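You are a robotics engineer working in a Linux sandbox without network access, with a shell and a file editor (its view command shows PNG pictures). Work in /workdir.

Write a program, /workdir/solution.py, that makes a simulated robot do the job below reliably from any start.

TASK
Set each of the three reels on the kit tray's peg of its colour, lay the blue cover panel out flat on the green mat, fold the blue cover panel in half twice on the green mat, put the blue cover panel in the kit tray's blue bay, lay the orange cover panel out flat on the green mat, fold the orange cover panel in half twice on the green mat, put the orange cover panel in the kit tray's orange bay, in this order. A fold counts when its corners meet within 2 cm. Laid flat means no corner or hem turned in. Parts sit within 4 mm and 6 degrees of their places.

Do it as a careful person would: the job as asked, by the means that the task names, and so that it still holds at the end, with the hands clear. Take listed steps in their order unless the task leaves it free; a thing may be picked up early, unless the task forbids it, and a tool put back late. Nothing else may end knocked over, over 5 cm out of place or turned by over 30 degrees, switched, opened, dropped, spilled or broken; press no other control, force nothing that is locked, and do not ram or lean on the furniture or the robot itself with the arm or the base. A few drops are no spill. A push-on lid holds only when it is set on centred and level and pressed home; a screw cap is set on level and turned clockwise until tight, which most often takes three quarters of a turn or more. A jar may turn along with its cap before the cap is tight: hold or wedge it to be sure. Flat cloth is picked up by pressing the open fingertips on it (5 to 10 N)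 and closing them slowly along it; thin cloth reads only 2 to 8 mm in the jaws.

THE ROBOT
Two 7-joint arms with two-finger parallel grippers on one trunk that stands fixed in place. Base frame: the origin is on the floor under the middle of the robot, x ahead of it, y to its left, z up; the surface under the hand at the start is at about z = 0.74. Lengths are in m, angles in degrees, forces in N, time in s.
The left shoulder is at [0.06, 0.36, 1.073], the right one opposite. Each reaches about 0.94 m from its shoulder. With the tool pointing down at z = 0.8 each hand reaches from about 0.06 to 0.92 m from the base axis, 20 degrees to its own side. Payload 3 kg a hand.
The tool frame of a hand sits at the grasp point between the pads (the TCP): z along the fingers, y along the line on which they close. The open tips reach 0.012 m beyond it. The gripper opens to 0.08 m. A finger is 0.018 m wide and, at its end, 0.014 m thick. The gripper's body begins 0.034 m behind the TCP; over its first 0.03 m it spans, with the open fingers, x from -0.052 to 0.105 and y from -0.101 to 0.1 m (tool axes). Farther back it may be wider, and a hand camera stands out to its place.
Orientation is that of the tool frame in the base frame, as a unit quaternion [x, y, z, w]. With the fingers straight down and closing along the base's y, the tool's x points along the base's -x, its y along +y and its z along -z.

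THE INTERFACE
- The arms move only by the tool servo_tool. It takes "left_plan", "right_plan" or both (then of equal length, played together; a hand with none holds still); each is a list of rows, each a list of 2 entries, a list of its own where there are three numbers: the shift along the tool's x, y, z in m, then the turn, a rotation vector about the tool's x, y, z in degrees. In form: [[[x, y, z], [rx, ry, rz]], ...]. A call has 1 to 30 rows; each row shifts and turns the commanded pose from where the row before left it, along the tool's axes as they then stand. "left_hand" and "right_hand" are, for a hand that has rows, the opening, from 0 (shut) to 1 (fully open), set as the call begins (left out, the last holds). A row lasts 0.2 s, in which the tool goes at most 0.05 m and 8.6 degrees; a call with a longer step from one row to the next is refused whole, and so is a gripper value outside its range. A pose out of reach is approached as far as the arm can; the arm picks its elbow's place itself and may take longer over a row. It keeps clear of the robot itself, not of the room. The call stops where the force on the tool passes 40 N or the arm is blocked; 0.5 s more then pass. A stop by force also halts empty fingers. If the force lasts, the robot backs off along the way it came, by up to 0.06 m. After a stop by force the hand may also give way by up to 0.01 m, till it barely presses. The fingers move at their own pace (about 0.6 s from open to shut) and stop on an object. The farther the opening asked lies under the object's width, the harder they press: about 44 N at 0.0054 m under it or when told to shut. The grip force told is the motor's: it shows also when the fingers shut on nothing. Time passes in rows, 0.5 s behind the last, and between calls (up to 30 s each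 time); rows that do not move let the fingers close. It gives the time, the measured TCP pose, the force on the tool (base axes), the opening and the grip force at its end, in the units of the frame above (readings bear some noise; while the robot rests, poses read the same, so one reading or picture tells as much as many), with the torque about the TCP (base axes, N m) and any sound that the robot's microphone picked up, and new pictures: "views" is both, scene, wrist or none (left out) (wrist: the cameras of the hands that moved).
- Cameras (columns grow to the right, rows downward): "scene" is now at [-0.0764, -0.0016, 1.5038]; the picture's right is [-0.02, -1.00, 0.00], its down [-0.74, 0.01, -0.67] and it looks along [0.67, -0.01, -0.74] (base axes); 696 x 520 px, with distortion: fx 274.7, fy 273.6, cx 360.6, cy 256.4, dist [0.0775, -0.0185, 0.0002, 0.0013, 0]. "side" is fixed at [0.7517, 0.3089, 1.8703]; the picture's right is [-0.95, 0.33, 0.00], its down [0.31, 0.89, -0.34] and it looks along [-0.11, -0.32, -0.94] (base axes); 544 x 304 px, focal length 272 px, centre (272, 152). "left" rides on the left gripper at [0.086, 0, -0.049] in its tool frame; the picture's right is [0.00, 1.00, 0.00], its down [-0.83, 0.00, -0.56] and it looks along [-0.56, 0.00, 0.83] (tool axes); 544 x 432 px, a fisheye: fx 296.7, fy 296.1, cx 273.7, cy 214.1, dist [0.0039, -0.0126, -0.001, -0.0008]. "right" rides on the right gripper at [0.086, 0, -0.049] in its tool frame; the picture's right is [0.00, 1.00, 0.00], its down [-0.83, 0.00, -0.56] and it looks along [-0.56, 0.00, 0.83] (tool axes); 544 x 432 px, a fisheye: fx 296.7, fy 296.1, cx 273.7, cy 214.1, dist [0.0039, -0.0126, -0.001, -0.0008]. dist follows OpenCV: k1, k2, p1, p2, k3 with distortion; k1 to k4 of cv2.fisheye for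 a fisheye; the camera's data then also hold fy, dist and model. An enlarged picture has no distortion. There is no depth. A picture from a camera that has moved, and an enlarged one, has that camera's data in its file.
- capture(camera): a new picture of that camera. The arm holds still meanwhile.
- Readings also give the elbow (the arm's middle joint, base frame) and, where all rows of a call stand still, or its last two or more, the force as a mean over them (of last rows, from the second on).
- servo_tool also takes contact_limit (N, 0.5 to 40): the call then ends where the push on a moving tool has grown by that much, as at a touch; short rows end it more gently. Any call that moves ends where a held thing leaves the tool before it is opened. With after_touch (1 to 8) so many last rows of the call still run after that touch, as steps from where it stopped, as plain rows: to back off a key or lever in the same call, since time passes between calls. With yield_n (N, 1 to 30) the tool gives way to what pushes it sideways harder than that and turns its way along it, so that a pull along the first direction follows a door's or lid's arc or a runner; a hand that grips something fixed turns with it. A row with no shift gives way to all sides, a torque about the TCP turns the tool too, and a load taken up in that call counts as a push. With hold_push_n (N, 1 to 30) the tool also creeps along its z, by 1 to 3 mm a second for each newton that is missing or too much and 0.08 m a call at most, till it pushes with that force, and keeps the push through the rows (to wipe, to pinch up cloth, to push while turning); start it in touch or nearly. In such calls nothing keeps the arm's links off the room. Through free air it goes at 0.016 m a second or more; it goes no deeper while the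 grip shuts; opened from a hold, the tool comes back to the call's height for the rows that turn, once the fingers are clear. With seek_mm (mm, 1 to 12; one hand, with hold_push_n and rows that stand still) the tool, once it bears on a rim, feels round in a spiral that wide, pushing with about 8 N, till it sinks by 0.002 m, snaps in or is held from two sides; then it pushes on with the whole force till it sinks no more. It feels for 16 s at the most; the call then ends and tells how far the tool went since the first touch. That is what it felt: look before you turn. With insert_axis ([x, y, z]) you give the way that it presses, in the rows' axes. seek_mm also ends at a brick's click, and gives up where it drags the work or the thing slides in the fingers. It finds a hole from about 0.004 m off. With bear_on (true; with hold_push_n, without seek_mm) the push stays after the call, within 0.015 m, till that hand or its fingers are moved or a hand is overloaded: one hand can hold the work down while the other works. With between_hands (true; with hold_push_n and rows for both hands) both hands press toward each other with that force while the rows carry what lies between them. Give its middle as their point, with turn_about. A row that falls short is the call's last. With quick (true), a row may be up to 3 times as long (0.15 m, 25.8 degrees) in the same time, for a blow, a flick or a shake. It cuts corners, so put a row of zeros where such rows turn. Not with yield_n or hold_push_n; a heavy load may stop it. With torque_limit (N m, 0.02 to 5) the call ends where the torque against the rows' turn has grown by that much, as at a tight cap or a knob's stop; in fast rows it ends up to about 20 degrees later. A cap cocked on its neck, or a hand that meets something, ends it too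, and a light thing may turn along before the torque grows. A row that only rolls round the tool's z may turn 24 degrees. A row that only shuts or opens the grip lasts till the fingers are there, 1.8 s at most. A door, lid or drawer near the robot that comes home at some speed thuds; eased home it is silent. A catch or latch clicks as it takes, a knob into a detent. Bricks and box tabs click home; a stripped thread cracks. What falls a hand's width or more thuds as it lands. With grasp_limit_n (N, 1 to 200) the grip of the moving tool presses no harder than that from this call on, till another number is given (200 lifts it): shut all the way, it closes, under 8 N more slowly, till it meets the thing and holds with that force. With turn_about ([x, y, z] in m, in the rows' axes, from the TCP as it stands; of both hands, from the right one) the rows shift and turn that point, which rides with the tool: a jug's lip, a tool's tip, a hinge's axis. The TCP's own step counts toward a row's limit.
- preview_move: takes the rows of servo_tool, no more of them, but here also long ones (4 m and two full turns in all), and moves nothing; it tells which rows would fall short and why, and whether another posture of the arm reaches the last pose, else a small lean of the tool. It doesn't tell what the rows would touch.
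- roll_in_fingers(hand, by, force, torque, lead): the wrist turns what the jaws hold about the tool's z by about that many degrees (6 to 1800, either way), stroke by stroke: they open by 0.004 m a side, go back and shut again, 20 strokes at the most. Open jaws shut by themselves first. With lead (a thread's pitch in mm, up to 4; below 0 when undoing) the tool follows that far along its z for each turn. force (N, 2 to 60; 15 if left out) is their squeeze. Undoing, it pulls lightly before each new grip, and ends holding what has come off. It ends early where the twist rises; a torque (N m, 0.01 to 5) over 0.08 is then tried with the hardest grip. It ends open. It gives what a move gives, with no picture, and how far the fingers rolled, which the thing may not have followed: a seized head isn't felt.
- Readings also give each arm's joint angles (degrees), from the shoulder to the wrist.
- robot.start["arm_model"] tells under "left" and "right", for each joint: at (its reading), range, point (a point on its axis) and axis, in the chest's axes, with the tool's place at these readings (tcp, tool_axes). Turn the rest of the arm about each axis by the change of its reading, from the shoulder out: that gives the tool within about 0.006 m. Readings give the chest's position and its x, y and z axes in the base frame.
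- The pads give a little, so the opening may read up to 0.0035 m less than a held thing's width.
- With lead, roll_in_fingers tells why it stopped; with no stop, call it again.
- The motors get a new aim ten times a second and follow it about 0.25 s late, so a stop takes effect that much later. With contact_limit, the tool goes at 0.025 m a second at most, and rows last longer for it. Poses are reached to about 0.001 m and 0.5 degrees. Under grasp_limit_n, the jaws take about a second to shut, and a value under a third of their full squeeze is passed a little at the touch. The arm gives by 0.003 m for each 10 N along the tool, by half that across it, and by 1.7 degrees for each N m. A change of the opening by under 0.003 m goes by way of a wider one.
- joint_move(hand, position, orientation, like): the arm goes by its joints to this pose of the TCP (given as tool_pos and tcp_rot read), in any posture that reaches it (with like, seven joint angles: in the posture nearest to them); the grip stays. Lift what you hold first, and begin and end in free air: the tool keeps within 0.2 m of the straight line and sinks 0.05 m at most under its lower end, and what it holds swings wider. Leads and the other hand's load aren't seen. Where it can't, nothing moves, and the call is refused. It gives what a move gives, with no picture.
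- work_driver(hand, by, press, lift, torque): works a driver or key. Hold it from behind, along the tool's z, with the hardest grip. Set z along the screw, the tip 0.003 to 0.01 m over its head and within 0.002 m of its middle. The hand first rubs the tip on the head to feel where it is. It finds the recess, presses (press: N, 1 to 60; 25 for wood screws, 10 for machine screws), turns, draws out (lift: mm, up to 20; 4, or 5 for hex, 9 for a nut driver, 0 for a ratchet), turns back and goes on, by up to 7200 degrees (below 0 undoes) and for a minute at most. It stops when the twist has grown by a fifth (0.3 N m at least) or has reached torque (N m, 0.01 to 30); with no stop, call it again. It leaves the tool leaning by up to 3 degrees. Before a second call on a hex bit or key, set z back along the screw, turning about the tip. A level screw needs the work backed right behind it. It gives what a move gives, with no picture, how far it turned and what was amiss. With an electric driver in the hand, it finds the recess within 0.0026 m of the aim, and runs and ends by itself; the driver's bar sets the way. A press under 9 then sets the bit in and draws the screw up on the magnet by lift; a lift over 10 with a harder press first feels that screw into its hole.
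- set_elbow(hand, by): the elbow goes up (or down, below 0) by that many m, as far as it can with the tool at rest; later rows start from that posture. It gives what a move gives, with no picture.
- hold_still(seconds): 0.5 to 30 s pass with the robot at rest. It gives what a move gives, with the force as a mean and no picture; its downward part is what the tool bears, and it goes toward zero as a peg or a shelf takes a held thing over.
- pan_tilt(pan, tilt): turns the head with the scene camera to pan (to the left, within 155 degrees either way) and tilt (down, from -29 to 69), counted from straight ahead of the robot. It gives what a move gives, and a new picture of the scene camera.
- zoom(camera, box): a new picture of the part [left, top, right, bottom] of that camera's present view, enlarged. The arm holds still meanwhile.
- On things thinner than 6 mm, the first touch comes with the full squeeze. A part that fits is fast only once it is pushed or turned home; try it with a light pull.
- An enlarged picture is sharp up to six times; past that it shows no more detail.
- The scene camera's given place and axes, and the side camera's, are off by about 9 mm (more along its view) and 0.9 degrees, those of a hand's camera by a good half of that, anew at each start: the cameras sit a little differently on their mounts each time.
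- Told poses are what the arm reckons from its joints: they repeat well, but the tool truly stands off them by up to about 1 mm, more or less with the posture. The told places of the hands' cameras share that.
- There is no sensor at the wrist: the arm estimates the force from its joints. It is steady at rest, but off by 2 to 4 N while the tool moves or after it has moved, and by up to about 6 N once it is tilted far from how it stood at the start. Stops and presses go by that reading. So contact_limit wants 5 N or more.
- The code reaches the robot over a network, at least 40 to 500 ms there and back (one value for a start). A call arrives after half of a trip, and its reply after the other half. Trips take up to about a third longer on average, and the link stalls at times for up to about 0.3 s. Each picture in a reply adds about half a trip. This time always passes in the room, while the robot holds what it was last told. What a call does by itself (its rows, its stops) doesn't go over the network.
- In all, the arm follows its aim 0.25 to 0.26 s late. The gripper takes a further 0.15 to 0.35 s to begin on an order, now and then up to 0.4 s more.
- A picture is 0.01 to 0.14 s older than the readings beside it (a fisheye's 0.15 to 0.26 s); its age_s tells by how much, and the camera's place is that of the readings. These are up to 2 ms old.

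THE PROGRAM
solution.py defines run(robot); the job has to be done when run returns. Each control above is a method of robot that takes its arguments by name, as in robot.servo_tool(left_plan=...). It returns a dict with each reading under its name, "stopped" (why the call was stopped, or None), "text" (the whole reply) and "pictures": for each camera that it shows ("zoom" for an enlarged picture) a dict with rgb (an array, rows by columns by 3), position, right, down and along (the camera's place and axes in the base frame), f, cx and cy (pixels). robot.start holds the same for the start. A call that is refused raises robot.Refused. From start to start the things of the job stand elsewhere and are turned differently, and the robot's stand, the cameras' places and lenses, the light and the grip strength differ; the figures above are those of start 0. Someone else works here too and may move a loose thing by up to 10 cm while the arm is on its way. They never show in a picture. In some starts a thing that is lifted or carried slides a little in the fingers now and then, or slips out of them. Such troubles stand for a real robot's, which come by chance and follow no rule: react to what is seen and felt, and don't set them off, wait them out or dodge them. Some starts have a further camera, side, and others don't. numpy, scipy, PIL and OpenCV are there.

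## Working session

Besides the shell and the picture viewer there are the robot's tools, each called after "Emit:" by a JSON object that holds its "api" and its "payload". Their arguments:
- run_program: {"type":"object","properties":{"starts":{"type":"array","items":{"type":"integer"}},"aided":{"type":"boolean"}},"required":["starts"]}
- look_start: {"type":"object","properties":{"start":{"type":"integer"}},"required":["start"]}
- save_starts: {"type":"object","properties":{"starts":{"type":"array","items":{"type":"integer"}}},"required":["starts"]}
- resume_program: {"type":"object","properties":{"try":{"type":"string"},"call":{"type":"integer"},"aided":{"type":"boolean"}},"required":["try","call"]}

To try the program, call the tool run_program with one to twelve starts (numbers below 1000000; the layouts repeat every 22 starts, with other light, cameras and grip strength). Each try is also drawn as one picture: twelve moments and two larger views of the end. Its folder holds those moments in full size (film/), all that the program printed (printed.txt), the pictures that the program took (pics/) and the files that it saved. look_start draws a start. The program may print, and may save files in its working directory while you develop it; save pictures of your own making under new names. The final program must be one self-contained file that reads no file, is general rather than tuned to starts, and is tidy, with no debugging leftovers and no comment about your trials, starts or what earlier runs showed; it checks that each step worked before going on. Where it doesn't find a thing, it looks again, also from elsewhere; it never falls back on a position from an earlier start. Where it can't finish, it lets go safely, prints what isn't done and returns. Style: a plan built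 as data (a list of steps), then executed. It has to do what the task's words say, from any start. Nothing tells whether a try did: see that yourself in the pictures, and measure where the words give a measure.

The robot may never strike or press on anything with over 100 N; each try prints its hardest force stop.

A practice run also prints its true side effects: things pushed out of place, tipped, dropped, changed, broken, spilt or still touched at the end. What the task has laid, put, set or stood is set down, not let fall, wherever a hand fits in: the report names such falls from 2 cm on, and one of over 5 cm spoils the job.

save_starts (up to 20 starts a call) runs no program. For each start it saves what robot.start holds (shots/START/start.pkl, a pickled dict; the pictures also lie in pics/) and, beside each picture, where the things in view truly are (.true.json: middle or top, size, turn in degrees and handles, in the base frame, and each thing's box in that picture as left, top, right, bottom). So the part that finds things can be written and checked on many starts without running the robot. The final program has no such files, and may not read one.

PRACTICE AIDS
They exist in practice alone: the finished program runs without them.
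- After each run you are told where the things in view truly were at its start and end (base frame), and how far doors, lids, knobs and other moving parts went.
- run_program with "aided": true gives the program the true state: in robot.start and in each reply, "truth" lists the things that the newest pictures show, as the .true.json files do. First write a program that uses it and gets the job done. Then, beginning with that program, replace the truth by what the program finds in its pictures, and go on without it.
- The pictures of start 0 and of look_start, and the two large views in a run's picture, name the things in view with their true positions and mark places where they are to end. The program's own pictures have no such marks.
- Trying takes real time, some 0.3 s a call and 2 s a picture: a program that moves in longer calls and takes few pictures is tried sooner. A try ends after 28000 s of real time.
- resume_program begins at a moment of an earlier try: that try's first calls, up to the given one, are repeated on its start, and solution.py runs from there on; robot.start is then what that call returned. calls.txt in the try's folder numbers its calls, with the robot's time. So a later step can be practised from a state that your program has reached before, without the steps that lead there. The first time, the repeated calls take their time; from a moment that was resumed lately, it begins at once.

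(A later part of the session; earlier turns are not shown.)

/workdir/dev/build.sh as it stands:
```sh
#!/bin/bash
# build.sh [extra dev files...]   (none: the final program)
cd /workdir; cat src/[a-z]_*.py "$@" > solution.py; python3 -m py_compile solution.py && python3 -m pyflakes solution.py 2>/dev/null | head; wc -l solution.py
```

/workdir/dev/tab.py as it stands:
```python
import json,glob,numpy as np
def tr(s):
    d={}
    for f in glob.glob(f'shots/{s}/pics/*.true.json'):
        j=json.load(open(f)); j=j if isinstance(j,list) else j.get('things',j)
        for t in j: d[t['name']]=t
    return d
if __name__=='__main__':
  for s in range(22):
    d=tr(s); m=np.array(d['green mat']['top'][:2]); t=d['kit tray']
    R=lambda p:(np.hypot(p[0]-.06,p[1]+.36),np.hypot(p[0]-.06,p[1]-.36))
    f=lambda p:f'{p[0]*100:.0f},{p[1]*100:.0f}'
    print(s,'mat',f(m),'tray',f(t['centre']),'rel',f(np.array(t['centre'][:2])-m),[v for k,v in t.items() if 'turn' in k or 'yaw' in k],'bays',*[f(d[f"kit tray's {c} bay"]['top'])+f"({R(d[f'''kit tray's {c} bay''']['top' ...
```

```bash
cd /workdir && cat src/f_tray.py src/g_cloth.py src/z_plan.py dev/hook.py
```

```text
def bay_grip(tray, colour):
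    """Where the hand ends that lays a folded panel into its bay by the last crease, and the way out of the bay."""
    side = np.sign(BAY_AT[colour])
    return tray.place((0, side * 0.14)), tray.yaw + 90 * side


def tray_suits(bench, tray, margin):
    """Whether the tray, standing so, leaves the mat to the panels and the hand room at both bays."""
    walls = tray.walls()
    if (np.abs(walls - bench.mat) - PANEL / 2).max(1).min() < margin:
        return False
    for colour in BAY_AT:
        xy, out = bay_grip(tray, colour)
        hand_side = (xy + turned(0.105 * SQUARE, out))[:, 1].min()
        if not 0.3 < reach('right', xy) < REACH + 0.01 - margin / 2 or hand_side < bench.table[0, 1] - 0.01 + margin / 2:
            return False
    return True


def shift_tray(bench, goal):
    """Takes the tray by the wall that leads, lifts that side a little and draws the tray to the goal."""
    arms, start = bench.arms, bench.tray
    turn = wrap(goal.yaw - start.yaw)
    stages = [Tray(start.middle + s * (goal.middle - start.middle), start.yaw + s * turn) for s in np.linspace(0, 1, 7)]
    holds = [((0, side * (TRAY_HALF[1] - 0.0015)), 90 * side) for side in (1, -1)]
    holds += [((side * (TRAY_HALF[0] - 0.0015), y), 90 - 90 * side) for side in (1, -1) for y in (-0.115, 0.115)]
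    z = STRIP_Z - 0.003
    way = lambda spot, yaw: [pose(tray.place(spot), z, tray.yaw + yaw) for tray in stages]

    def cost(spot, out, yaw):
        poses = way(spot, yaw)
        tall = [bench.obstacles(tray=tray) for tray in stages]
        cramped = any(reach('right', q) > REACH or reach('right', q) < 0.3 or twist('right', q) > 145
                      or clearance(q, things[things[:, 2] > 0.78]) < 0.008 for q, things in zip(poses, tall))
        lead = unit(poses[-1][:2] - poses[0][:2] + 1e-6) @ unit(poses[3][:2] - stages[3].middle)
        return 10 * cramped - lead + twist('right', poses[3]) / 1000

    spot, out, yaw = min(((spot, out, out + half) for spot, out in holds for half in (90, -90)), key=lambda hold: cost(*hold))
    arms.alone('right', raised(way(spot, yaw)[0], 0.16), jaws=0.026)
    if bench.track_tray(bench.eyes.camera('right')):
        stages[0] = bench.tray
    poses = way(spot, yaw)
    outside = 0.004 * towards(start.yaw + out)
    arms.go('right', raised(poses[0], 0.025, outside))
    if arms.feel('right', raised(poses[0], 0, outside)):
        raise Trouble("the hand met something at the tray's wall")
    arms.go('right', poses[0], rest=2, jaws=0, grasp_limit_n=200)
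    if not 0.0008 < arms.width('right') < 0.007:
        raise Trouble("the jaws missed the tray's wall")
    stopped = arms.glide({'right': [raised(q, 0.007) for q in poses]}, step=0.015, turn=4)
    arms.glide({'right': [pose(arms.at('right'), z, arms.at('right')[3])]}, step=0.005)
    bench.let_go(['right'], jaws=0.016)
    bench.tray = start if stopped else goal
    bench.overview()


def clear_mat(bench):
    """If the tray is in the way, moves it by as little as will do."""
    bench.overview()
    for _ in range(3):
        if tray_suits(bench, bench.tray, 0.012):
            return
        bench.tray_home = bench.tray_home or bench.tray
        moves = itertools.product(np.arange(-0.1, 0.21, 0.02), np.arange(-0.3, 0.05, 0.01), range(-96, 97, 8))
        goals = sorted((Tray(bench.tray.middle + (x, y), bench.tray.yaw + turn) for x, y, turn in moves), key=bench.tray.apart)
        on_table = lambda tray: np.all((tray.corners() > bench.table[0] + 0.015) & (tray.corners() < bench.table[1]))
        goal = next((tray for tray in goals if on_table(tray) and tray_suits(bench, tray, 0.035)), None)
        if goal:
            shift_tray(bench, goal)
    if not tray_suits(bench, bench.tray, 0.0):
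        raise Trouble('the tray is still in the way')


def return_tray(bench):
    if bench.tray_home:
        bench.overview()
        for _ in range(3):
            if bench.tray.apart(bench.tray_home) > 0.025:
                shift_tray(bench, bench.tray_home)
        if bench.tray.apart(bench.tray_home) > 0.045:
            raise Trouble('the tray is not back in its place')


def see_panel(bench, colour, whole_table=True, hint=0.0):
    """The panel's outline by the head camera: anywhere left of the tray, or more exactly on the mat."""
    low, high = (bench.mat - (0.25, 0.24), bench.table[1]) if whole_table else (bench.mat - 0.22, bench.mat + 0.22)
    sheet = find_sheet(bench.eyes.head(low, high), colour, low, high, hint)
    if sheet is None:
        raise Trouble(f'the {colour} panel is not to be seen')
    return sheet


def see_from_above(bench, colour, xy, hint):
    """The outline of a folded panel, free of the error that its thickness causes in a slanting view."""
    yaw = wrap(hint + 90, easy_yaw('right', xy), 180)
    xy = SHOULDER['right'] + unit(xy - SHOULDER['right']) * min(reach('right', xy), 0.7)
    sheet = find_sheet(bench.eyes.above('right', xy, 0.28, yaw), colour, xy - 0.24, xy + 0.24, hint, MAT_Z + 0.003)
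    if sheet is None:
        raise Trouble(f'the {colour} panel is not to be seen')
    return sheet


def sink(arms, depths, rows):
    arms.play({hand: np.linspace(arms.at(hand), raised(arms.at(hand), -depth), rows + 1) for hand, depth in depths.items()}, rest=2)


def press(arms, touches, jaws, force):
    """Sets the open fingertips down in the poses where they just touch, and loads them with that force."""
    arms.move({hand: [raised(q, 0.05), raised(q, 0.02)] for hand, q in touches.items()}, jaws=jaws)
    if 'left' in touches and reach('left', touches['left']) < 0.57 and arms.state['left_elbow'][2] > 1.28:
        arms.call('set_elbow', hand='left', by=1.25 - arms.state['left_elbow'][2])  # so that the fingers slide without chatter
    arms.move({hand: [raised(q, 0.007), raised(q, 0.002)] for hand, q in touches.items()})
    sink(arms, {hand: arms.at(hand)[2] - q[2] + force * GIVE for hand, q in touches.items()}, 5)
    for _ in range(2):
        if any(abs(arms.push(hand) - force) > 2.8 for hand in touches):
            sink(arms, {hand: np.clip((force - arms.push(hand)) * GIVE, -0.001, 0.002) for hand in touches}, 2)


def slide(bench, sheet, goal, turn, beyond=0.0):
    """Presses two fingertips on a flat panel, as far ahead as can be, and draws it along. Tells whether there was a way."""
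    arms, shift, things = bench.arms, goal - sheet.middle, bench.obstacles()
    ahead = heading(shift)
    follow = lambda xy: np.array([sheet.middle + s * shift + turned(xy - sheet.middle, s * turn) for s in np.linspace(0, 1, 9)])
    options = []
    for x, y, yaw in itertools.product(np.arange(-0.15, 0.151, 0.01), np.arange(-0.15, 0.151, 0.01), (0, 90)):
        spot = sheet.middle + turned((x, y), sheet.yaw)
        off = turned(spot - sheet.middle, -ahead) - (min(0.17, 2 * length(shift)), 0)
        options.append((length(off * (1, 2)) + 0.03 * abs(towards(sheet.yaw + yaw + 90) @ towards(ahead)), spot, sheet.yaw + yaw))
    best = (np.inf, None, None)
    for cost, spot, yaw in sorted(options, key=lambda option: option[0]):
        if cost > best[0]:
            break
        tips = [spot + side * 0.047 * towards(yaw + 90) for side in (1, -1)]
        tracks = np.concatenate([follow(tip) for tip in tips])
        level = bench.on_mat(tracks)
        if (level.min() < 0.011 and level.max() > -0.011 or tracks[:, 0].min() < max(beyond, bench.table[0, 0] + 0.02)
                or min(map(sheet.inside, tips)) < 0.015):
            continue
        for hand, half in itertools.product(HANDS, (0, 180)):
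            way = [pose(xy, bench.floor(tips[0]) + TIP + LAYER, yaw + half + turn * i / 8) for i, xy in enumerate(follow(spot))]
            reaches = [reach(hand, q) for q in way]
            extra = max(0, 0.55 - min(reaches)) * {'left': 0.5, 'right': 1.5}[hand] + twist(hand, way[4]) / 1e4
            if (cost + extra < best[0] and max(reaches) < REACH and max(twist(hand, q) for q in way) < 140
                    and min(clearance(q, things) for q in way) > 0.008):
                best = cost + extra, hand, way
    _, hand, way = best
    if hand is None:
        return False
    arms.alone(hand, pose(way[0], 0.86, way[0][3]), jaws=0.08)
    press(arms, {hand: way[0]}, 0.08, 6)
    arms.glide({hand: [pose(way[-1], arms.at(hand)[2], way[-1][3])]}, step=0.012, turn=3, hold_push_n=7)
    arms.park([hand])
    return True


def bring(bench, sheet, goal, beyond=0.0):
    """Slides the panel to that place, square to the mat, or as much of the way as the hands can."""
    turn = wrap(-sheet.yaw + 90 * (sheet.size[0] > sheet.size[1]), 0, 180)
    if not any(slide(bench, sheet, sheet.middle + share * (goal - sheet.middle), share * turn, beyond) for share in (1, 0.7, 0.4)):
        raise Trouble('there is no way to slide the panel')


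def lay_flat(bench, colour):
    """Draws the panel from its place on the table onto the mat, till it lies there open and square."""
    arms, mat = bench.arms, bench.mat
    arms.park()
    for _ in range(3 * (colour == 'blue')):
        other = see_panel(bench, 'orange')
        if (other.rim - mat)[:, 0].min() > 0.115 and bench.on_mat(other.rim).max() < 0.01:
            break
        bring(bench, other, mat + (0.28, 0.385), beyond=mat[0] + 0.10)
    for _ in range(8):
        sheet = see_panel(bench, colour)
        x, y = sheet.middle - mat
        if bench.on_mat(sheet.rim).min() > 0.004 and abs(sheet.yaw) < 4:
            sheet = see_panel(bench, colour, whole_table=False)
            if not sheet.is_flat():
                raise Trouble(f'the {colour} panel does not lie open')
            return sheet
        if abs(x) < 0.05 and y < 0.335:
            bring(bench, sheet, mat)
        elif x > 0.05:
            bring(bench, sheet, mat + (0, y))
        else:
            bring(bench, sheet, mat + (-0.015, min(y, 0.315)))
    raise Trouble(f'the {colour} panel does not come onto the mat')


def pinch(bench, touches, jaws=0.055, force=8):
    """Gathers a pleat of one layer between the fingertips."""
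    arms = bench.arms
    press(arms, touches, jaws, force)
    bench.picked.update(touches)
    arms.wait(touches, 1, jaws=0, grasp_limit_n=1.5 * force)
    arms.wait(touches, 2, jaws=0, grasp_limit_n=200)
    if not all(0.0008 < arms.width(hand) < 0.008 for hand in touches):
        raise Trouble('the fingers did not get hold of the cloth')


def scoop(bench, edge, inward, yaw, depth, roll):
    """Pins all layers that far within an edge with one finger while the other slides under them from outside."""
    arms, jaws = bench.arms, depth + 0.009
    side = np.sign(towards(yaw + 90) @ towards(inward))
    z = MAT_Z + TIP + (jaws / 2 + 0.007) * math.sin(math.radians(roll))
    at = lambda gap: pose(edge + (depth - gap / 2) * towards(inward), z, yaw, 0, -side * roll)
    arms.alone('right', pose(at(jaws), 0.86, yaw), jaws=jaws)
    press(arms, {'right': at(jaws)}, jaws, 8)
    bench.picked['right'] = at(0)
    gaps = np.linspace(jaws, 0, round(jaws / 0.009) + 1)
    for before, gap in zip(gaps[:-1], gaps[1:]):
        if arms.play({'right': [at(before), at(gap)]}, rest=1, jaws=gap, grasp_limit_n=200) and gap > 0:
            sink(arms, {'right': 0.002}, 3)
    arms.wait(['right'], 2, jaws=0)
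    if not 0.0008 < arms.width('right') < 0.012:
        raise Trouble('the fingers did not get hold of the cloth')


def fold_once(bench, sheet):
    """Lifts the panel by both ends of its middle line and lays it down doubled, the crease to the right."""
    arms = bench.arms
    near, far = (sheet.edge(sheet.middle + shift * towards(sheet.yaw + 90), sheet.yaw + way) - INSET * towards(sheet.yaw + way)
                 for way, shift in zip((180, 0), AIM))
    middle, half, line = (near + far) / 2, length(far - near) / 2, heading(far - near)
    far_hand = 'right' if reach('right', bench.mat + (half, 0.14)) < REACH + 0.01 else 'left'

    def hands(xy, z, yaw=0.0, spread=0.0):
        ends = {hand: yaw + 180 * (hand != far_hand) for hand in HANDS}
        return {hand: pose(xy + (half + spread) * towards(way), z, way + 180, -8) for hand, way in ends.items()}

    def both(*stages, **options):
        arms.move({hand: [stage[hand] for stage in stages] for hand in HANDS}, **options)

    aside = 90 if far_hand == 'right' else -90
    arms.travel(hands(middle, 0.98, -aside * 0.55, 0.10), jaws=0.055)
    both(hands(middle, 0.87, line - aside * 0.2, 0.02))
    pinch(bench, hands(middle, MAT_Z + TIP + LAYER + 0.0011, line))
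    end = bench.mat + (0.003, -0.06)
    both(hands(middle, 0.80, line), *(hands(end + (0, y), z) for y, z in
                                      ((0.07, 0.915), (0.21, 0.92), (0.17, 0.885), (0.04, 0.78), (0, 0.765))), step=0.025)
    bench.let_go(HANDS, jaws=0.06)
    both(hands(end, 0.98, -aside * 0.55, 0.10))
    arms.park()


def fold_again(bench, colour, sheet):
    """Hangs the doubled panel by its near edge, lays the lower half down and brings that edge back onto its end."""
    arms = bench.arms
    edge = sheet.edge(sheet.corners[3] + turned((0.05, -ALONG), sheet.yaw), sheet.yaw + 180)
    hold = turned(edge - sheet.corners[3], -sheet.yaw) + (DEPTH, 0)
    scoop(bench, edge, sheet.yaw, sheet.yaw + 90, DEPTH, 1.7)
    at = lambda start, x, z: pose(start + x * towards(SLANT), MAT_Z + 0.012 + z, SLANT + 90)
    start = bench.mat + (0, 0.03) - 0.06 * towards(SLANT)
    arms.go('right', raised(arms.at('right'), 0.06, 0.01 * towards(sheet.yaw)),
            *(at(start, x, z) for x, z in ((-0.03, 0.2), (-0.06, 0.26), (-0.02, 0.215), (0.07, 0.17), (0.19, 0.075))), step=0.025)
    lower = see_panel(bench, colour, whole_table=False, hint=SLANT)
    goal = lower.corners[3] + turned(hold + BIAS, SLANT)
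    arms.go('right', *(at(goal, x, z) for x, z in ((0.092, 0.10), (0.047, 0.07), (0.012, 0.025), (0, 0.012))), step=0.025)
    arms.go('right', at(goal, -0.028, 0.012), step=0.01, jaws=0.06)
    bench.picked.clear()
    arms.lift(['right'], 0.86)
    return goal + 0.02 * towards(SLANT)


def fold_twice(bench, colour):
    sheet = lay_flat(bench, colour)
    fold_once(bench, sheet)
    sheet = see_from_above(bench, colour, bench.mat + (0, 0.02), 0)
    if not 0.45 < sheet.area / PANEL.prod() < 0.6:
        raise Trouble('the first fold is poor')
    middle = fold_again(bench, colour, sheet)
    bench.packet = see_from_above(bench, colour, middle, SLANT)


def stow(bench, colour):
    """Takes the folded panel by its last crease and trails it into its bay, from the pegs outward."""
    arms, packet, depth = bench.arms, bench.packet, 0.04
    bench.overview()
    end, out = bay_grip(bench.tray, colour)
    edge = packet.edge(packet.middle, packet.yaw)
    quarter = min((90, -90), key=lambda q: max(twist('right', pose(edge, 0, packet.yaw + q)), twist('right', pose(end, 0, out + q))))
    scoop(bench, edge, packet.yaw + 180, packet.yaw + quarter, depth, 2.4)
    hanging, held = 0.137 - depth, arms.at('right')
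    at = lambda back, up: pose(end - back * hanging * towards(out), BAY_Z + bench.rise(bench.tray) + 0.02 + up * hanging, out + quarter)
    high = 0.84 + hanging
    arms.go('right', pose(held[:2] - 0.02 * towards(packet.yaw), 0.80, held[3]), pose(held[:2] - 0.07 * towards(packet.yaw), high, held[3]),
            pose(at(0.95, 0), high, out + quarter), step=0.025)
    arms.go('right', at(0.95, 1.26), at(0.65, 0.69), at(0.12, 0.17), at(0, 0), step=0.02)
    arms.go('right', raised(at(0, 0), 0, 0.018 * towards(out)), step=0.01, jaws=0.045)
    bench.picked.clear()
    arms.lift(['right'], 0.86)
    bench.packet = see_from_above(bench, colour, bench.tray.place((0, BAY_AT[colour])), out)


def make_plan():
    """The job as a list of steps: what is to be done, by which function, with which arguments."""
    plan = [('find the mat', Bench.find_mat, ())]
    plan += [(f'set reel {number} of {len(REELS)} on its peg', set_reel, ()) for number in range(1, len(REELS) + 1)]
    plan += [('make room on the mat', clear_mat, ())]
    for colour in ('blue', 'orange'):
        plan += [(f'lay the {colour} panel out flat on the mat', lay_flat, (colour,)),
                 (f'fold the {colour} panel in half twice', fold_twice, (colour,)),
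                 (f'put the {colour} panel in its bay', stow, (colour,))]
    return plan + [('put the tray back', return_tray, ())]


def carry_out(bench, name, action, arguments, attempts=4):
    for _ in range(attempts):
        try:
            action(bench, *arguments)
            return True
        except Trouble as trouble:
            print(f'{name}: {trouble}')
            bench.recover()
    return False


def run(robot):
    bench = Bench(robot)
    plan = make_plan()
    for number, step in enumerate(plan):
        if not carry_out(bench, *step):
            print('Not done:', '; '.join(name for name, _, _ in plan[number:]))
            break
    else:
        print('The job is done.')
    carry_out(bench, 'clear the hands', lambda b: b.arms.park(), (), 2)


# ---------------- dev hook ----------------
import pickle as _pk, sys as _sys, time as _time
TR={}; LOG=[]; DEV=dict(n=0,t0=_time.time(),bench=None,f=open('trace.txt','w'))
def trace(*a): print(f"[{DEV['n']} t{DEV['bench'].arms.state['time_s']:.0f} w{_time.time()-DEV['t0']:.0f}]",*a,file=DEV['f'],flush=True)
def mm(v): return ','.join(f'{x*1000:.0f}' for x in np.ravel(v))
_call=Arms.call
def _call2(self,control,**k):
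    r=_call(self,control,**k); DEV['n']+=1
    for t in r.get('truth') or []: TR[t['name']]=t
    who=[f.f_code.co_name for f,_ in __import__('traceback').walk_stack(_sys._getframe())]
    who=[w for w in who if w not in('wrapped','call','play','glide','move','go','wait','_call2','camera','head','above','<lambda>','<genexpr>')][:3]
    if r.get('stopped') and 'feel' not in who: trace('STOP',who,r['stopped'][:110])
    if control in('capture','zoom'):
        p=dict(list(r['pictures'].values())[0]); f=f"my_{DEV['n']:03d}_{who[0]}.png"; cv2.imwrite(f,p.pop('rgb')[...,::-1]); b=DEV['bench']
        LOG.append(dict(n=DEV['n'],tag=who,file=f,cam=k['camera'],pic=p,truth=r.get('truth'),errors=b.eyes.errors,mat=b.mat,state={k:v for k,v in self.state.items() if k.endswith(('_pos','_rot','_width'))}))
        _pk.dump(LOG,open('log.pkl','wb'))
    return r
Arms.call=_call2
_init=Bench.__init__
def _init2(self,robot): _init(self,robot); DEV['bench']=self
Bench.__init__=_init2
def own(colour):
    t=TR.get(colour+' cover panel'); return (np.array(t['own_corners']),t) if t else (None,None)
def state(colour,yaw=0):
    C,t=own(colour)
    if C is None: return ''
    b=DEV['bench']; D=np.linalg.norm(C[:,None]-C[None],axis=2); top=f"top{t['top_z']*1000-742:.0f}"
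    if D.max()<0.09:
        m=C.mean(0); return f"Q MAX {D.max()*1000:.0f} "+' '.join(mm([*turned(c[:2]-m[:2],-yaw),c[2]-0.742]) for c in C)+' '+top
    if D[0,1]<0.07 and D[2,3]<0.07:
        if colour=='orange': C=C[[2,3,0,1]]
        u=heading(C[2]-C[1]); return f"H near {mm(turned((C[0]-C[1])[:2],-u))} far {mm(turned((C[3]-C[2])[:2],-u))} ang {u:.1f} {top}"
    return f"F open {t['lies_open']} "+' '.join(mm(c-[*b.mat,0.742]) for c in C)+f" {top}"
def after(name,fn,owner=None):
    old=getattr(owner,name) if owner else globals()[name]
    def wrapped(*a,**k):
        try: r=old(*a,**k)
        except Trouble as e: trace(name,'TROUBLE',e); raise
        fn(r,*a,**k); return r
    setattr(owner,name,wrapped) if owner else globals().__setitem__(name,wrapped)
def sh(s): b=DEV['bench']; return f"@{mm(s.middle-b.mat)} yaw {s.yaw:.1f} size {mm(s.size)} area {s.area/PANEL.prod():.3f}"
def hands(): a=DEV['bench'].arms; return ' '.join(f"{h[0]}:{mm(a.at(h)[:3]-[*DEV['bench'].mat,.742])} y{a.at(h)[3]:.0f} r{reach(h,a.at(h)):.2f} F{a.push(h):.0f} w{a.width(h)*1000:.1f}" for h in HANDS if a.at(h)[2]<0.9)
after('see_panel',lambda r,b,c,*a,**k: trace('see',c,sh(r),'diag',mm(np.linalg.norm(r.corners[:2]-r.corners[2:],axis=1)),'|',state(c)))
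def _above(r,b,c,xy,hint):
    trace('above',c,sh(r),'|',state(c,hint)); s=state(c,hint)
    if s: print(c[0],s)
after('see_from_above',_above)
after('press',lambda r,*a,**k: trace('press',hands()))
after('pinch',lambda r,*a,**k: trace('pinch',hands()))
after('scoop',lambda r,*a,**k: trace('scoop',hands()))
after('slide',lambda r,b,s,g,t,*a,**k: trace('slide',r,'to',mm(g-b.mat),f'{t:.0f}'))
after('take_reel',lambda r,b,h,c,g: trace('take',c,hands()))
after('mount_reel',lambda r,b,c: trace('mounted',c))
after('shift_tray',lambda r,b,g: trace('tray',mm(b.tray.middle-b.mat),f'{b.tray.yaw:.0f} goal',mm(g.middle-b.mat),f'{g.yaw:.0f}',TR.get('kit tray')))
after('carry_out',lambda r,b,name,*a: trace('==',name,r))
```

```bash
cd /workdir && dev/build.sh dev/hook.py && nproc && free -g && python3 dev/tab.py 2>/dev/null | head -30; ls
```

```text
1095 solution.py
2
               total        used        free      shared  buff/cache   available
Mem:               3           0           3           0           0           3
Swap:              0           0           0
0 mat 59,2 tray 66,-39 rel 7,-40 [120.0] bays 76,-33(70) 56,-45(50) | reels 60,-6(62/68) 89,-8(87/94) 88,2(90/88) | B -7,32 O 21,32
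1 mat 44,-14 tray 57,-37 rel 13,-23 [-100.0] bays 46,-35(40) 69,-39(63) | reels 48,1(56/55) 78,-12(76/86) 69,-15(66/81) | B -8,33 O 15,34
2 mat 44,6 tray 56,-32 rel 12,-39 [68.0] bays 66,-36(60) 45,-28(40) | reels 71,-1(73/75) 52,5(62/55) 52,-5(56/62) | B -8,34 O 17,32
3 mat 54,-4 tray 55,-21 rel 1,-18 [-4.0] bays 54,-32(48) 56,-9(56) | reels 82,-1(84/84) 72,7(79/72) 78,-12(76/87) | B -8,31 O 15,30
4 mat 49,2 tray 61,-38 rel 12,-40 [113.0] bays 72,-34(66) 50,-43(45) | reels 54,-13(53/69) 85,6(89/84) 83,-4(84/87) | B -8,32 O 20,35
5 mat 54,-4 tray 59,-38 rel 5,-35 [96.0] bays 71,-37(65) 48,-40(42) | reels 84,-3(85/87) 81,-14(78/90) 57,-11(57/69) | B -7,35 O 20,35
6 mat 44,-4 tray 60,-41 rel 16,-38 [-95.0] bays 49,-40(43) 72,-42(66) | reels 63,-15(61/77) 66,-8(66/74) 73,2(77/75) | B -8,34 O 18,33
7 mat 44,-4 tray 49,-41 rel 5,-37 [106.0] bays 60,-38(54) 38,-44(33) | reels 51,-16(49/69) 55,-3(59/62) 66,-11(65/76) | B -8,34 O 18,31
8 mat 54,-4 tray 60,-37 rel 6,-33 [-91.0] bays 48,-37(42) 71,-37(65) | reels 76,-4(77/80) 80,-13(78/89) 60,-14(58/74) | B -6,33 O 20,26
9 mat 49,2 tray 65,-32 rel 16,-33 [-132.0] bays 56,-24(52) 73,-39(67) | reels 70,16(83/67) 53,2(60/58) 76,2(80/78) | B -7,36 O 20,35
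10 mat 59,-8 tray 70,-37 rel 10,-29 [92.0] bays 81,-37(75) 58,-38(52) | reels 85,-8(84/90) 78,-1(80/81) 61,-15(59/75) | B -8,30 O 17,30
11 mat 49,2 tray 58,-39 rel 9,-41 [-100.0] bays 47,-37(41) 70,-41(64) | reels 44,-11(45/60) 74,-3(76/78) 58,-8(60/68) | B -7,35 O 18,32
12 mat 49,-8 tray 64,-47 rel 15,-38 [-97.0] bays 52,-46(47) 75,-48(70) | reels 75,-9(74/83) 60,-12(59/72) 49,-20(46/70) | B -6,35 O 17,37
13 mat 49,2 tray 54,-36 rel 5,-37 [-80.0] bays 43,-38(37) 66,-34(60) | reels 71,7(78/71) 58,-10(58/70) 50,-6(53/60) | B -8,36 O 21,27
14 mat 49,2 tray 60,-39 rel 11,-41 [93.0] bays 72,-39(66) 49,-40(43) | reels 78,-7(77/83) 71,-9(71/79) 51,-11(51/65) | B -7,35 O 20,34
15 mat 49,2 tray 50,-18 rel 1,-20 [-173.0] bays 48,-7(51) 51,-30(46) | reels 80,3(83/81) 69,-18(66/83) 76,-15(73/87) | B -8,35 O 17,33
16 mat 49,2 tray 59,-36 rel 10,-37 [-98.0] bays 47,-34(41) 70,-37(64) | reels 76,-7(76/82) 62,-15(60/75) 56,2(63/61) | B -7,37 O 15,26
17 mat 49,2 tray 62,-35 rel 14,-36 [113.0] bays 73,-30(67) 52,-39(46) | reels 47,-8(50/60) 55,2(62/59) 59,-11(59/71) | B -8,34 O 15,34
18 mat 49,-8 tray 57,-46 rel 8,-38 [93.0] bays 69,-45(63) 46,-47(41) | reels 72,-24(67/89) 79,-8(78/85) 71,-6(71/77) | B -9,32 O 17,35
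19 mat 54,-4 tray 62,-36 rel 8,-32 [16.0] bays 65,-47(60) 59,-24(54) | reels 78,-9(77/85) 85,-6(84/89) 59,-0(64/64) | B -7,34 O 16,38
20 mat 59,2 tray 70,-40 rel 11,-41 [117.0] bays 80,-34(74) 59,-45(54) | reels 84,-13(81/92) 88,10(94/86) 65,-1(68/70) | B -8,31 O 21,31
21 mat 49,2 tray 65,-37 rel 16,-39 [-97.0] bays 54,-36(48) 77,-39(71) | reels 48,-4(53/58) 44,-16(43/64) 75,-1(77/78) | B -8,34 O 20,26
__pycache__
dev
pics
runs
shots
solution.py
src
start0
```

Emit:
{"api": "run_program", "payload": {"starts": [18,3,0,1,9,2], "aided": true}}

```text
start 18: the program ran to its end; ended at 84 s after 61 calls; force stops 0; side effects: none; picture: runs/045_start18/film.png
truly, at the start (base frame, m): kit tray middle [0.573, -0.461, 0.775], turned 93.0 degrees; orange thread reel middle [0.721, -0.237, 0.765], turned -95.0 degrees; blue thread reel middle [0.789, -0.08, 0.765], turned 156.0 degrees; elastic reel middle [0.707, -0.064, 0.757], turned -94.0 degrees; blue cover panel middle [0.401, 0.231, 0.738], its own corners [[0.272, 0.398, 0.693], [0.281, 0.058, 0.713], [0.547, 0.068, 0.742], [0.524, 0.409, 0.741]], 98% lying open; green mat top [0.49, -0.085, 0.742], turned -90.0 degrees; kit tray's blue bay top [0.688, -0.454, 0.744], turned 93.0 degrees; orange cover panel middle [0.664, 0.266, 0.741], its own corners [[0.789, 0.074, 0.74], [0.827, 0.413, 0.74], [0.548, 0.452, 0.741], [0.51, 0.113, 0.743]], 100% lying open; kit tray's orange bay top [0.458, -0.467, 0.744], turned 93.0 degrees
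truly, at the end (base frame, m): kit tray middle [0.573, -0.461, 0.775], turned 93.0 degrees; orange thread reel middle [0.568, -0.382, 0.791], turned -102.0 degrees; blue thread reel middle [0.789, -0.08, 0.765], turned 156.0 degrees; elastic reel middle [0.573, -0.461, 0.783], turned 5.0 degrees; blue cover panel middle [0.401, 0.231, 0.738], its own corners [[0.272, 0.398, 0.693], [0.281, 0.058, 0.713], [0.547, 0.068, 0.742], [0.524, 0.409, 0.741]], 98% lying open; green mat top [0.49, -0.085, 0.742], turned -90.0 degrees; kit tray's blue bay top [0.688, -0.454, 0.744], turned 93.0 degrees; orange cover panel middle [0.664, 0.266, 0.741], its own corners [[0.789, 0.074, 0.74], [0.827, 0.413, 0.74], [0.548, 0.452, 0.741], [0.51, 0.113, 0.743]], 100% lying open; kit tray's orange bay top [0.458, -0.467, 0.744], turned 93.0 degrees
set reel 3 of 3 on its peg: the blue reel is no longer where it was
set reel 3 of 3 on its peg: the blue reel is no longer where it was
set reel 3 of 3 on its peg: the blue reel is no longer where it was
set reel 3 of 3 on its peg: the blue reel is no longer where it was
Not done: set reel 3 of 3 on its peg; make room on the mat; lay the blue panel out flat on the mat; fold the blue panel in half twice; put the blue panel in its bay; lay the orange panel out flat on the mat; fold the orange panel in half twice; put the orange panel in its bay; put the tray back

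start 3: the program ran to its end; ended at 48 s after 34 calls; force stops 0; side effects: none; picture: runs/045_start3/film.png
truly, at the start (base frame, m): kit tray middle [0.55, -0.21, 0.777], turned -4.0 degrees; orange thread reel middle [0.819, -0.009, 0.765], turned -60.0 degrees; blue thread reel middle [0.723, 0.074, 0.765], turned 174.0 degrees; elastic reel middle [0.781, -0.124, 0.757], turned 43.0 degrees; blue cover panel middle [0.46, 0.274, 0.739], its own corners [[0.326, 0.45, 0.714], [0.33, 0.109, 0.714], [0.597, 0.103, 0.742], [0.594, 0.445, 0.742]], 100% lying open; green mat top [0.54, -0.035, 0.742], turned -90.0 degrees; kit tray's blue bay top [0.542, -0.325, 0.746], turned -4.0 degrees; orange cover panel middle [0.687, 0.26, 0.741], its own corners [[0.863, 0.114, 0.74], [0.798, 0.449, 0.74], [0.52, 0.402, 0.743], [0.585, 0.068, 0.742]], 100% lying open; kit tray's orange bay top [0.557, -0.094, 0.746], turned -4.0 degrees
truly, at the end (base frame, m): kit tray middle [0.55, -0.21, 0.777], turned -4.0 degrees; orange thread reel middle [0.819, -0.009, 0.765], turned -60.0 degrees; blue thread reel middle [0.723, 0.074, 0.765], turned 174.0 degrees; elastic reel middle [0.55, -0.21, 0.785], turned 7.0 degrees; blue cover panel middle [0.46, 0.274, 0.739], its own corners [[0.326, 0.45, 0.714], [0.33, 0.109, 0.714], [0.597, 0.103, 0.742], [0.594, 0.445, 0.742]], 100% lying open; green mat top [0.54, -0.035, 0.742], turned -90.0 degrees; kit tray's blue bay top [0.542, -0.325, 0.746], turned -4.0 degrees; orange cover panel middle [0.687, 0.26, 0.741], its own corners [[0.863, 0.114, 0.74], [0.798, 0.449, 0.74], [0.52, 0.402, 0.743], [0.585, 0.068, 0.742]], 100% lying open; kit tray's orange bay top [0.557, -0.094, 0.746], turned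 -4.0 degrees
set reel 2 of 3 on its peg: there is no free place on the table
set reel 2 of 3 on its peg: there is no free place on the table
set reel 2 of 3 on its peg: there is no free place on the table
set reel 2 of 3 on its peg: there is no free place on the table
Not done: set reel 2 of 3 on its peg; set reel 3 of 3 on its peg; make room on the mat; lay the blue panel out flat on the mat; fold the blue panel in half twice; put the blue panel in its bay; lay the orange panel out flat on the mat; fold the orange panel in half twice; put the orange panel in its bay; put the tray back

start 0: the program ran to its end; ended at 110 s after 68 calls; force stops 0; side effects: none; picture: runs/045_start0/film.png
truly, at the start (base frame, m): kit tray middle [0.657, -0.388, 0.775], turned 120.0 degrees; orange thread reel middle [0.601, -0.057, 0.767], turned 143.0 degrees; blue thread reel middle [0.888, -0.082, 0.765], turned -56.0 degrees; elastic reel middle [0.875, 0.017, 0.757], turned 139.0 degrees; blue cover panel middle [0.517, 0.331, 0.74], its own corners [[0.384, 0.517, 0.737], [0.377, 0.177, 0.711], [0.642, 0.15, 0.742], [0.664, 0.491, 0.741]], 100% lying open; green mat top [0.59, 0.015, 0.742], turned -90.0 degrees; kit tray's blue bay top [0.757, -0.331, 0.744], turned 120.0 degrees; orange cover panel middle [0.797, 0.333, 0.741], its own corners [[0.959, 0.171, 0.74], [0.925, 0.51, 0.74], [0.644, 0.49, 0.743], [0.678, 0.152, 0.742]], 100% lying open; kit tray's orange bay top [0.557, -0.446, 0.744], turned 120.0 degrees
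truly, at the end (base frame, m): kit tray middle [0.657, -0.388, 0.775], turned 120.0 degrees; orange thread reel middle [0.618, -0.319, 0.791], turned 143.0 degrees; blue thread reel middle [0.696, -0.455, 0.791], turned -49.0 degrees; elastic reel middle [0.722, -0.016, 0.767], turned 106.0 degrees; blue cover panel middle [0.517, 0.331, 0.74], its own corners [[0.384, 0.517, 0.737], [0.377, 0.177, 0.711], [0.642, 0.15, 0.742], [0.664, 0.491, 0.741]], 100% lying open; green mat top [0.59, 0.015, 0.742], turned -90.0 degrees; kit tray's blue bay top [0.757, -0.33, 0.744], turned 120.0 degrees; orange cover panel middle [0.797, 0.333, 0.741], its own corners [[0.959, 0.171, 0.74], [0.925, 0.51, 0.74], [0.644, 0.49, 0.743], [0.678, 0.152, 0.742]], 100% lying open; kit tray's orange bay top [0.557, -0.445, 0.744], turned 120.0 degrees
set reel 3 of 3 on its peg: the black reel is no longer where it was
set reel 3 of 3 on its peg: no reel is to be seen on the table
set reel 3 of 3 on its peg: no reel is to be seen on the table
set reel 3 of 3 on its peg: no reel is to be seen on the table
Not done: set reel 3 of 3 on its peg; make room on the mat; lay the blue panel out flat on the mat; fold the blue panel in half twice; put the blue panel in its bay; lay the orange panel out flat on the mat; fold the orange panel in half twice; put the orange panel in its bay; put the tray back

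start 1: the program ran to its end; ended at 613 s after 436 calls; force stops 14, the hardest at 40 N; side effects: none; picture: runs/045_start1/film.png
truly, at the start (base frame, m): kit tray middle [0.573, -0.367, 0.777], turned -100.0 degrees; orange thread reel middle [0.483, 0.008, 0.767], turned 112.0 degrees; blue thread reel middle [0.779, -0.116, 0.765], turned -84.0 degrees; elastic reel middle [0.687, -0.154, 0.757], turned 28.0 degrees; blue cover panel middle [0.36, 0.196, 0.739], its own corners [[0.226, 0.366, 0.705], [0.232, 0.026, 0.718], [0.503, 0.03, 0.742], [0.488, 0.371, 0.742]], 100% lying open; green mat top [0.44, -0.135, 0.742], turned -90.0 degrees; kit tray's blue bay top [0.459, -0.348, 0.746], turned -100.0 degrees; orange cover panel middle [0.593, 0.208, 0.741], its own corners [[0.777, 0.072, 0.74], [0.693, 0.402, 0.74], [0.418, 0.341, 0.743], [0.502, 0.011, 0.742]], 100% lying open; kit tray's orange bay top [0.687, -0.386, 0.745], turned -100.0 degrees
truly, at the end (base frame, m): kit tray middle [0.576, -0.501, 0.775], turned -100.0 degrees; orange thread reel middle [0.563, -0.578, 0.791], turned 105.0 degrees; blue thread reel middle [0.589, -0.424, 0.791], turned -82.0 degrees; elastic reel middle [0.576, -0.501, 0.783], turned 60.0 degrees; blue cover panel middle [0.439, -0.132, 0.745], its own corners [[0.275, 0.016, 0.742], [0.384, -0.304, 0.742], [0.554, -0.294, 0.743], [0.552, 0.032, 0.744]], 84% lying open; green mat top [0.44, -0.135, 0.742], turned -90.0 degrees; kit tray's blue bay top [0.462, -0.481, 0.744], turned -100.0 degrees; orange cover panel middle [0.715, 0.249, 0.74], its own corners [[0.867, 0.077, 0.74], [0.854, 0.418, 0.74], [0.572, 0.415, 0.741], [0.585, 0.074, 0.74]], 100% lying open; kit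 tray's orange bay top [0.689, -0.521, 0.744], turned -100.0 degrees
lay the blue panel out flat on the mat: the blue panel does not come onto the mat
lay the blue panel out flat on the mat: the blue panel does not come onto the mat
fold the blue panel in half twice: the fingers did not get hold of the cloth
fold the blue panel in half twice: the blue panel does not come onto the mat
fold the blue panel in half twice: the blue panel does not come onto the mat
fold the blue panel in half twice: the blue panel does not come onto the mat
Not done: fold the blue panel in half twice; put the blue panel in its bay; lay the orange panel out flat on the mat; fold the orange panel in half twice; put the orange panel in its bay; put the tray back

start 9: the program ran to its end; ended at 674 s after 354 calls; force stops 2, the hardest at 40 N; side effects: none; picture: runs/045_start9/film.png
truly, at the start (base frame, m): kit tray middle [0.647, -0.317, 0.776], turned -132.0 degrees; orange thread reel middle [0.7, 0.163, 0.765], turned 152.0 degrees; blue thread reel middle [0.532, 0.018, 0.767], turned -61.0 degrees; elastic reel middle [0.765, 0.017, 0.757], turned 91.0 degrees; blue cover panel middle [0.421, 0.371, 0.74], its own corners [[0.292, 0.561, 0.74], [0.277, 0.222, 0.71], [0.54, 0.187, 0.744], [0.571, 0.527, 0.741]], 100% lying open; green mat top [0.49, 0.015, 0.742], turned -90.0 degrees; kit tray's blue bay top [0.561, -0.239, 0.746], turned -132.0 degrees; orange cover panel middle [0.69, 0.361, 0.741], its own corners [[0.771, 0.148, 0.74], [0.878, 0.472, 0.74], [0.612, 0.566, 0.741], [0.51, 0.24, 0.741]], 100% lying open; kit tray's orange bay top [0.732, -0.394, 0.745], turned -132.0 degrees
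truly, at the end (base frame, m): kit tray middle [0.655, -0.376, 0.775], turned -112.0 degrees; orange thread reel middle [0.626, -0.448, 0.791], turned 177.0 degrees; blue thread reel middle [0.685, -0.304, 0.791], turned -47.0 degrees; elastic reel middle [0.656, -0.377, 0.783], turned 114.0 degrees; blue cover panel middle [0.497, 0.01, 0.752], its own corners [[0.445, 0.171, 0.75], [0.388, -0.091, 0.742], [0.543, -0.131, 0.742], [0.593, 0.124, 0.744]], 50% lying open; green mat top [0.49, 0.015, 0.742], turned -90.0 degrees; kit tray's blue bay top [0.548, -0.333, 0.744], turned -112.0 degrees; orange cover panel middle [0.767, 0.399, 0.74], its own corners [[0.915, 0.226, 0.74], [0.908, 0.567, 0.74], [0.626, 0.567, 0.741], [0.636, 0.227, 0.74]], 100% lying open; kit tray's orange bay top [0.763, -0.419, 0.744], turned -112.0 degrees
truly, parts that move: top grey cabinet drawer slides from 0 (shut) to 315 (open) mm: 0 at the start, 0 to 0 on the way, 0 at the end
fold the blue panel in half twice: the fingers did not get hold of the cloth
fold the blue panel in half twice: the blue panel does not come onto the mat
fold the blue panel in half twice: the blue panel does not come onto the mat
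fold the blue panel in half twice: the blue panel does not come onto the mat
Not done: fold the blue panel in half twice; put the blue panel in its bay; lay the orange panel out flat on the mat; fold the orange panel in half twice; put the orange panel in its bay; put the tray back

start 2: the program ran to its end; ended at 483 s after 365 calls; force stops 58, the hardest at 40 N; side effects: none; picture: runs/045_start2/film.png
truly, at the start (base frame, m): kit tray middle [0.556, -0.322, 0.775], turned 68.0 degrees; orange thread reel middle [0.707, -0.012, 0.765], turned -157.0 degrees; blue thread reel middle [0.518, 0.053, 0.767], turned -137.0 degrees; elastic reel middle [0.524, -0.054, 0.759], turned 80.0 degrees; blue cover panel middle [0.36, 0.404, 0.739], its own corners [[0.219, 0.562, 0.695], [0.236, 0.224, 0.735], [0.516, 0.25, 0.744], [0.473, 0.589, 0.741]], 100% lying open; green mat top [0.44, 0.065, 0.742], turned -90.0 degrees; kit tray's blue bay top [0.663, -0.365, 0.744], turned 68.0 degrees; orange cover panel middle [0.611, 0.384, 0.741], its own corners [[0.788, 0.239, 0.74], [0.721, 0.573, 0.74], [0.443, 0.525, 0.742], [0.511, 0.191, 0.742]], 100% lying open; kit tray's orange bay top [0.449, -0.279, 0.744], turned 68.0 degrees
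truly, at the end (base frame, m): kit tray middle [0.556, -0.322, 0.775], turned 68.0 degrees; orange thread reel middle [0.586, -0.249, 0.791], turned -163.0 degrees; blue thread reel middle [0.528, -0.394, 0.791], turned -141.0 degrees; elastic reel middle [0.556, -0.321, 0.783], turned 82.0 degrees; blue cover panel middle [0.418, 0.333, 0.741], its own corners [[0.273, 0.512, 0.74], [0.273, 0.17, 0.742], [0.551, 0.162, 0.742], [0.555, 0.502, 0.741]], 100% lying open; green mat top [0.44, 0.065, 0.742], turned -90.0 degrees; kit tray's blue bay top [0.663, -0.365, 0.744], turned 68.0 degrees; orange cover panel middle [0.717, 0.45, 0.74], its own corners [[0.867, 0.276, 0.74], [0.857, 0.618, 0.74], [0.575, 0.617, 0.741], [0.585, 0.276, 0.74]], 100% lying open; kit tray's orange bay top [0.449, -0.279, 0.744], turned 68.0 degrees
set reel 1 of 3 on its peg: a move was stopped in row 8 (right hand): the held thing left the tool; the commanded pose is now the measured one
lay the blue panel out flat on the mat: the blue panel does not come onto the mat
lay the blue panel out flat on the mat: the blue panel does not come onto the mat
lay the blue panel out flat on the mat: the blue panel does not come onto the mat
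lay the blue panel out flat on the mat: the blue panel does not come onto the mat
Not done: lay the blue panel out flat on the mat; fold the blue panel in half twice; put the blue panel in its bay; lay the orange panel out flat on the mat; fold the orange panel in half twice; put the orange panel in its bay; put the tray back
```

```bash
cd /workdir && ls runs | tail -8 && for s in 18 3 0; do echo "--- $s"; cat runs/045_start$s/trace.txt; done; ls runs/045_start18
```

```text
043_start9
044_start18
045_start0
045_start1
045_start18
045_start2
045_start3
045_start9
--- 18
[10 t12 w21] == find the mat True
[17 t23 w37] take orange r:231,-152,38 y101 r0.67 F-0 w34.6
[25 t35 w61] mounted orange
[25 t35 w61] == set reel 1 of 3 on its peg True
[32 t44 w75] take black r:217,21,26 y-5 r0.71 F1 w49.4
[40 t56 w101] mounted black
[40 t56 w101] == set reel 2 of 3 on its peg True
[45 t61 w112] take_reel TROUBLE the blue reel is no longer where it was
[50 t67 w125] take_reel TROUBLE the blue reel is no longer where it was
[55 t75 w138] take_reel TROUBLE the blue reel is no longer where it was
[60 t81 w150] take_reel TROUBLE the blue reel is no longer where it was
[60 t81 w150] == set reel 3 of 3 on its peg False
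[61 t84 w153] == clear the hands True
--- 3
[10 t14 w23] == find the mat True
[17 t27 w40] take black r:241,-87,27 y33 r0.76 F2 w48.6
[25 t39 w59] mounted black
[25 t39 w59] == set reel 1 of 3 on its peg True
[34 t42 w78] == set reel 2 of 3 on its peg False
[34 t42 w78] == clear the hands True
--- 0
[10 t14 w23] == find the mat True
[17 t27 w39] take orange r:11,-72,43 y119 r0.62 F-2 w35.3
[25 t40 w60] mounted orange
[25 t40 w60] == set reel 1 of 3 on its peg True
[33 t53 w79] take blue r:297,-96,37 y199 r0.87 F-3 w34.4
[42 t68 w99] take blue r:111,-102,42 y113 r0.70 F-2 w34.7
[50 t82 w132] mounted blue
[50 t82 w132] == set reel 2 of 3 on its peg True
[58 t95 w153] take black r:279,-0,36 y205 r0.89 F-2 w48.4
[64 t104 w168] take_reel TROUBLE the black reel is no longer where it was
[64 t104 w168] mount_reel TROUBLE the black reel is no longer where it was
[68 t107 w179] == set reel 3 of 3 on its peg False
[68 t107 w179] == clear the hands True
calls.txt
film
film.png
log.pkl
my_002_calibrate.png
my_003_calibrate.png
my_005_calibrate.png
my_008_calibrate.png
my_010_calibrate.png
my_012_overview.png
my_014_take_reel.png
my_019_mount_reel.png
my_025_mount_reel.png
my_027_overview.png
my_029_take_reel.png
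my_034_mount_reel.png
my_040_mount_reel.png
my_042_overview.png
my_043_free_spot.png
my_045_take_reel.png
my_047_overview.png
my_048_free_spot.png
my_050_take_reel.png
my_052_overview.png
my_053_free_spot.png
my_055_take_reel.png
my_057_overview.png
my_058_free_spot.png
my_060_take_reel.png
pics
printed.txt
solution.py
trace.txt
```

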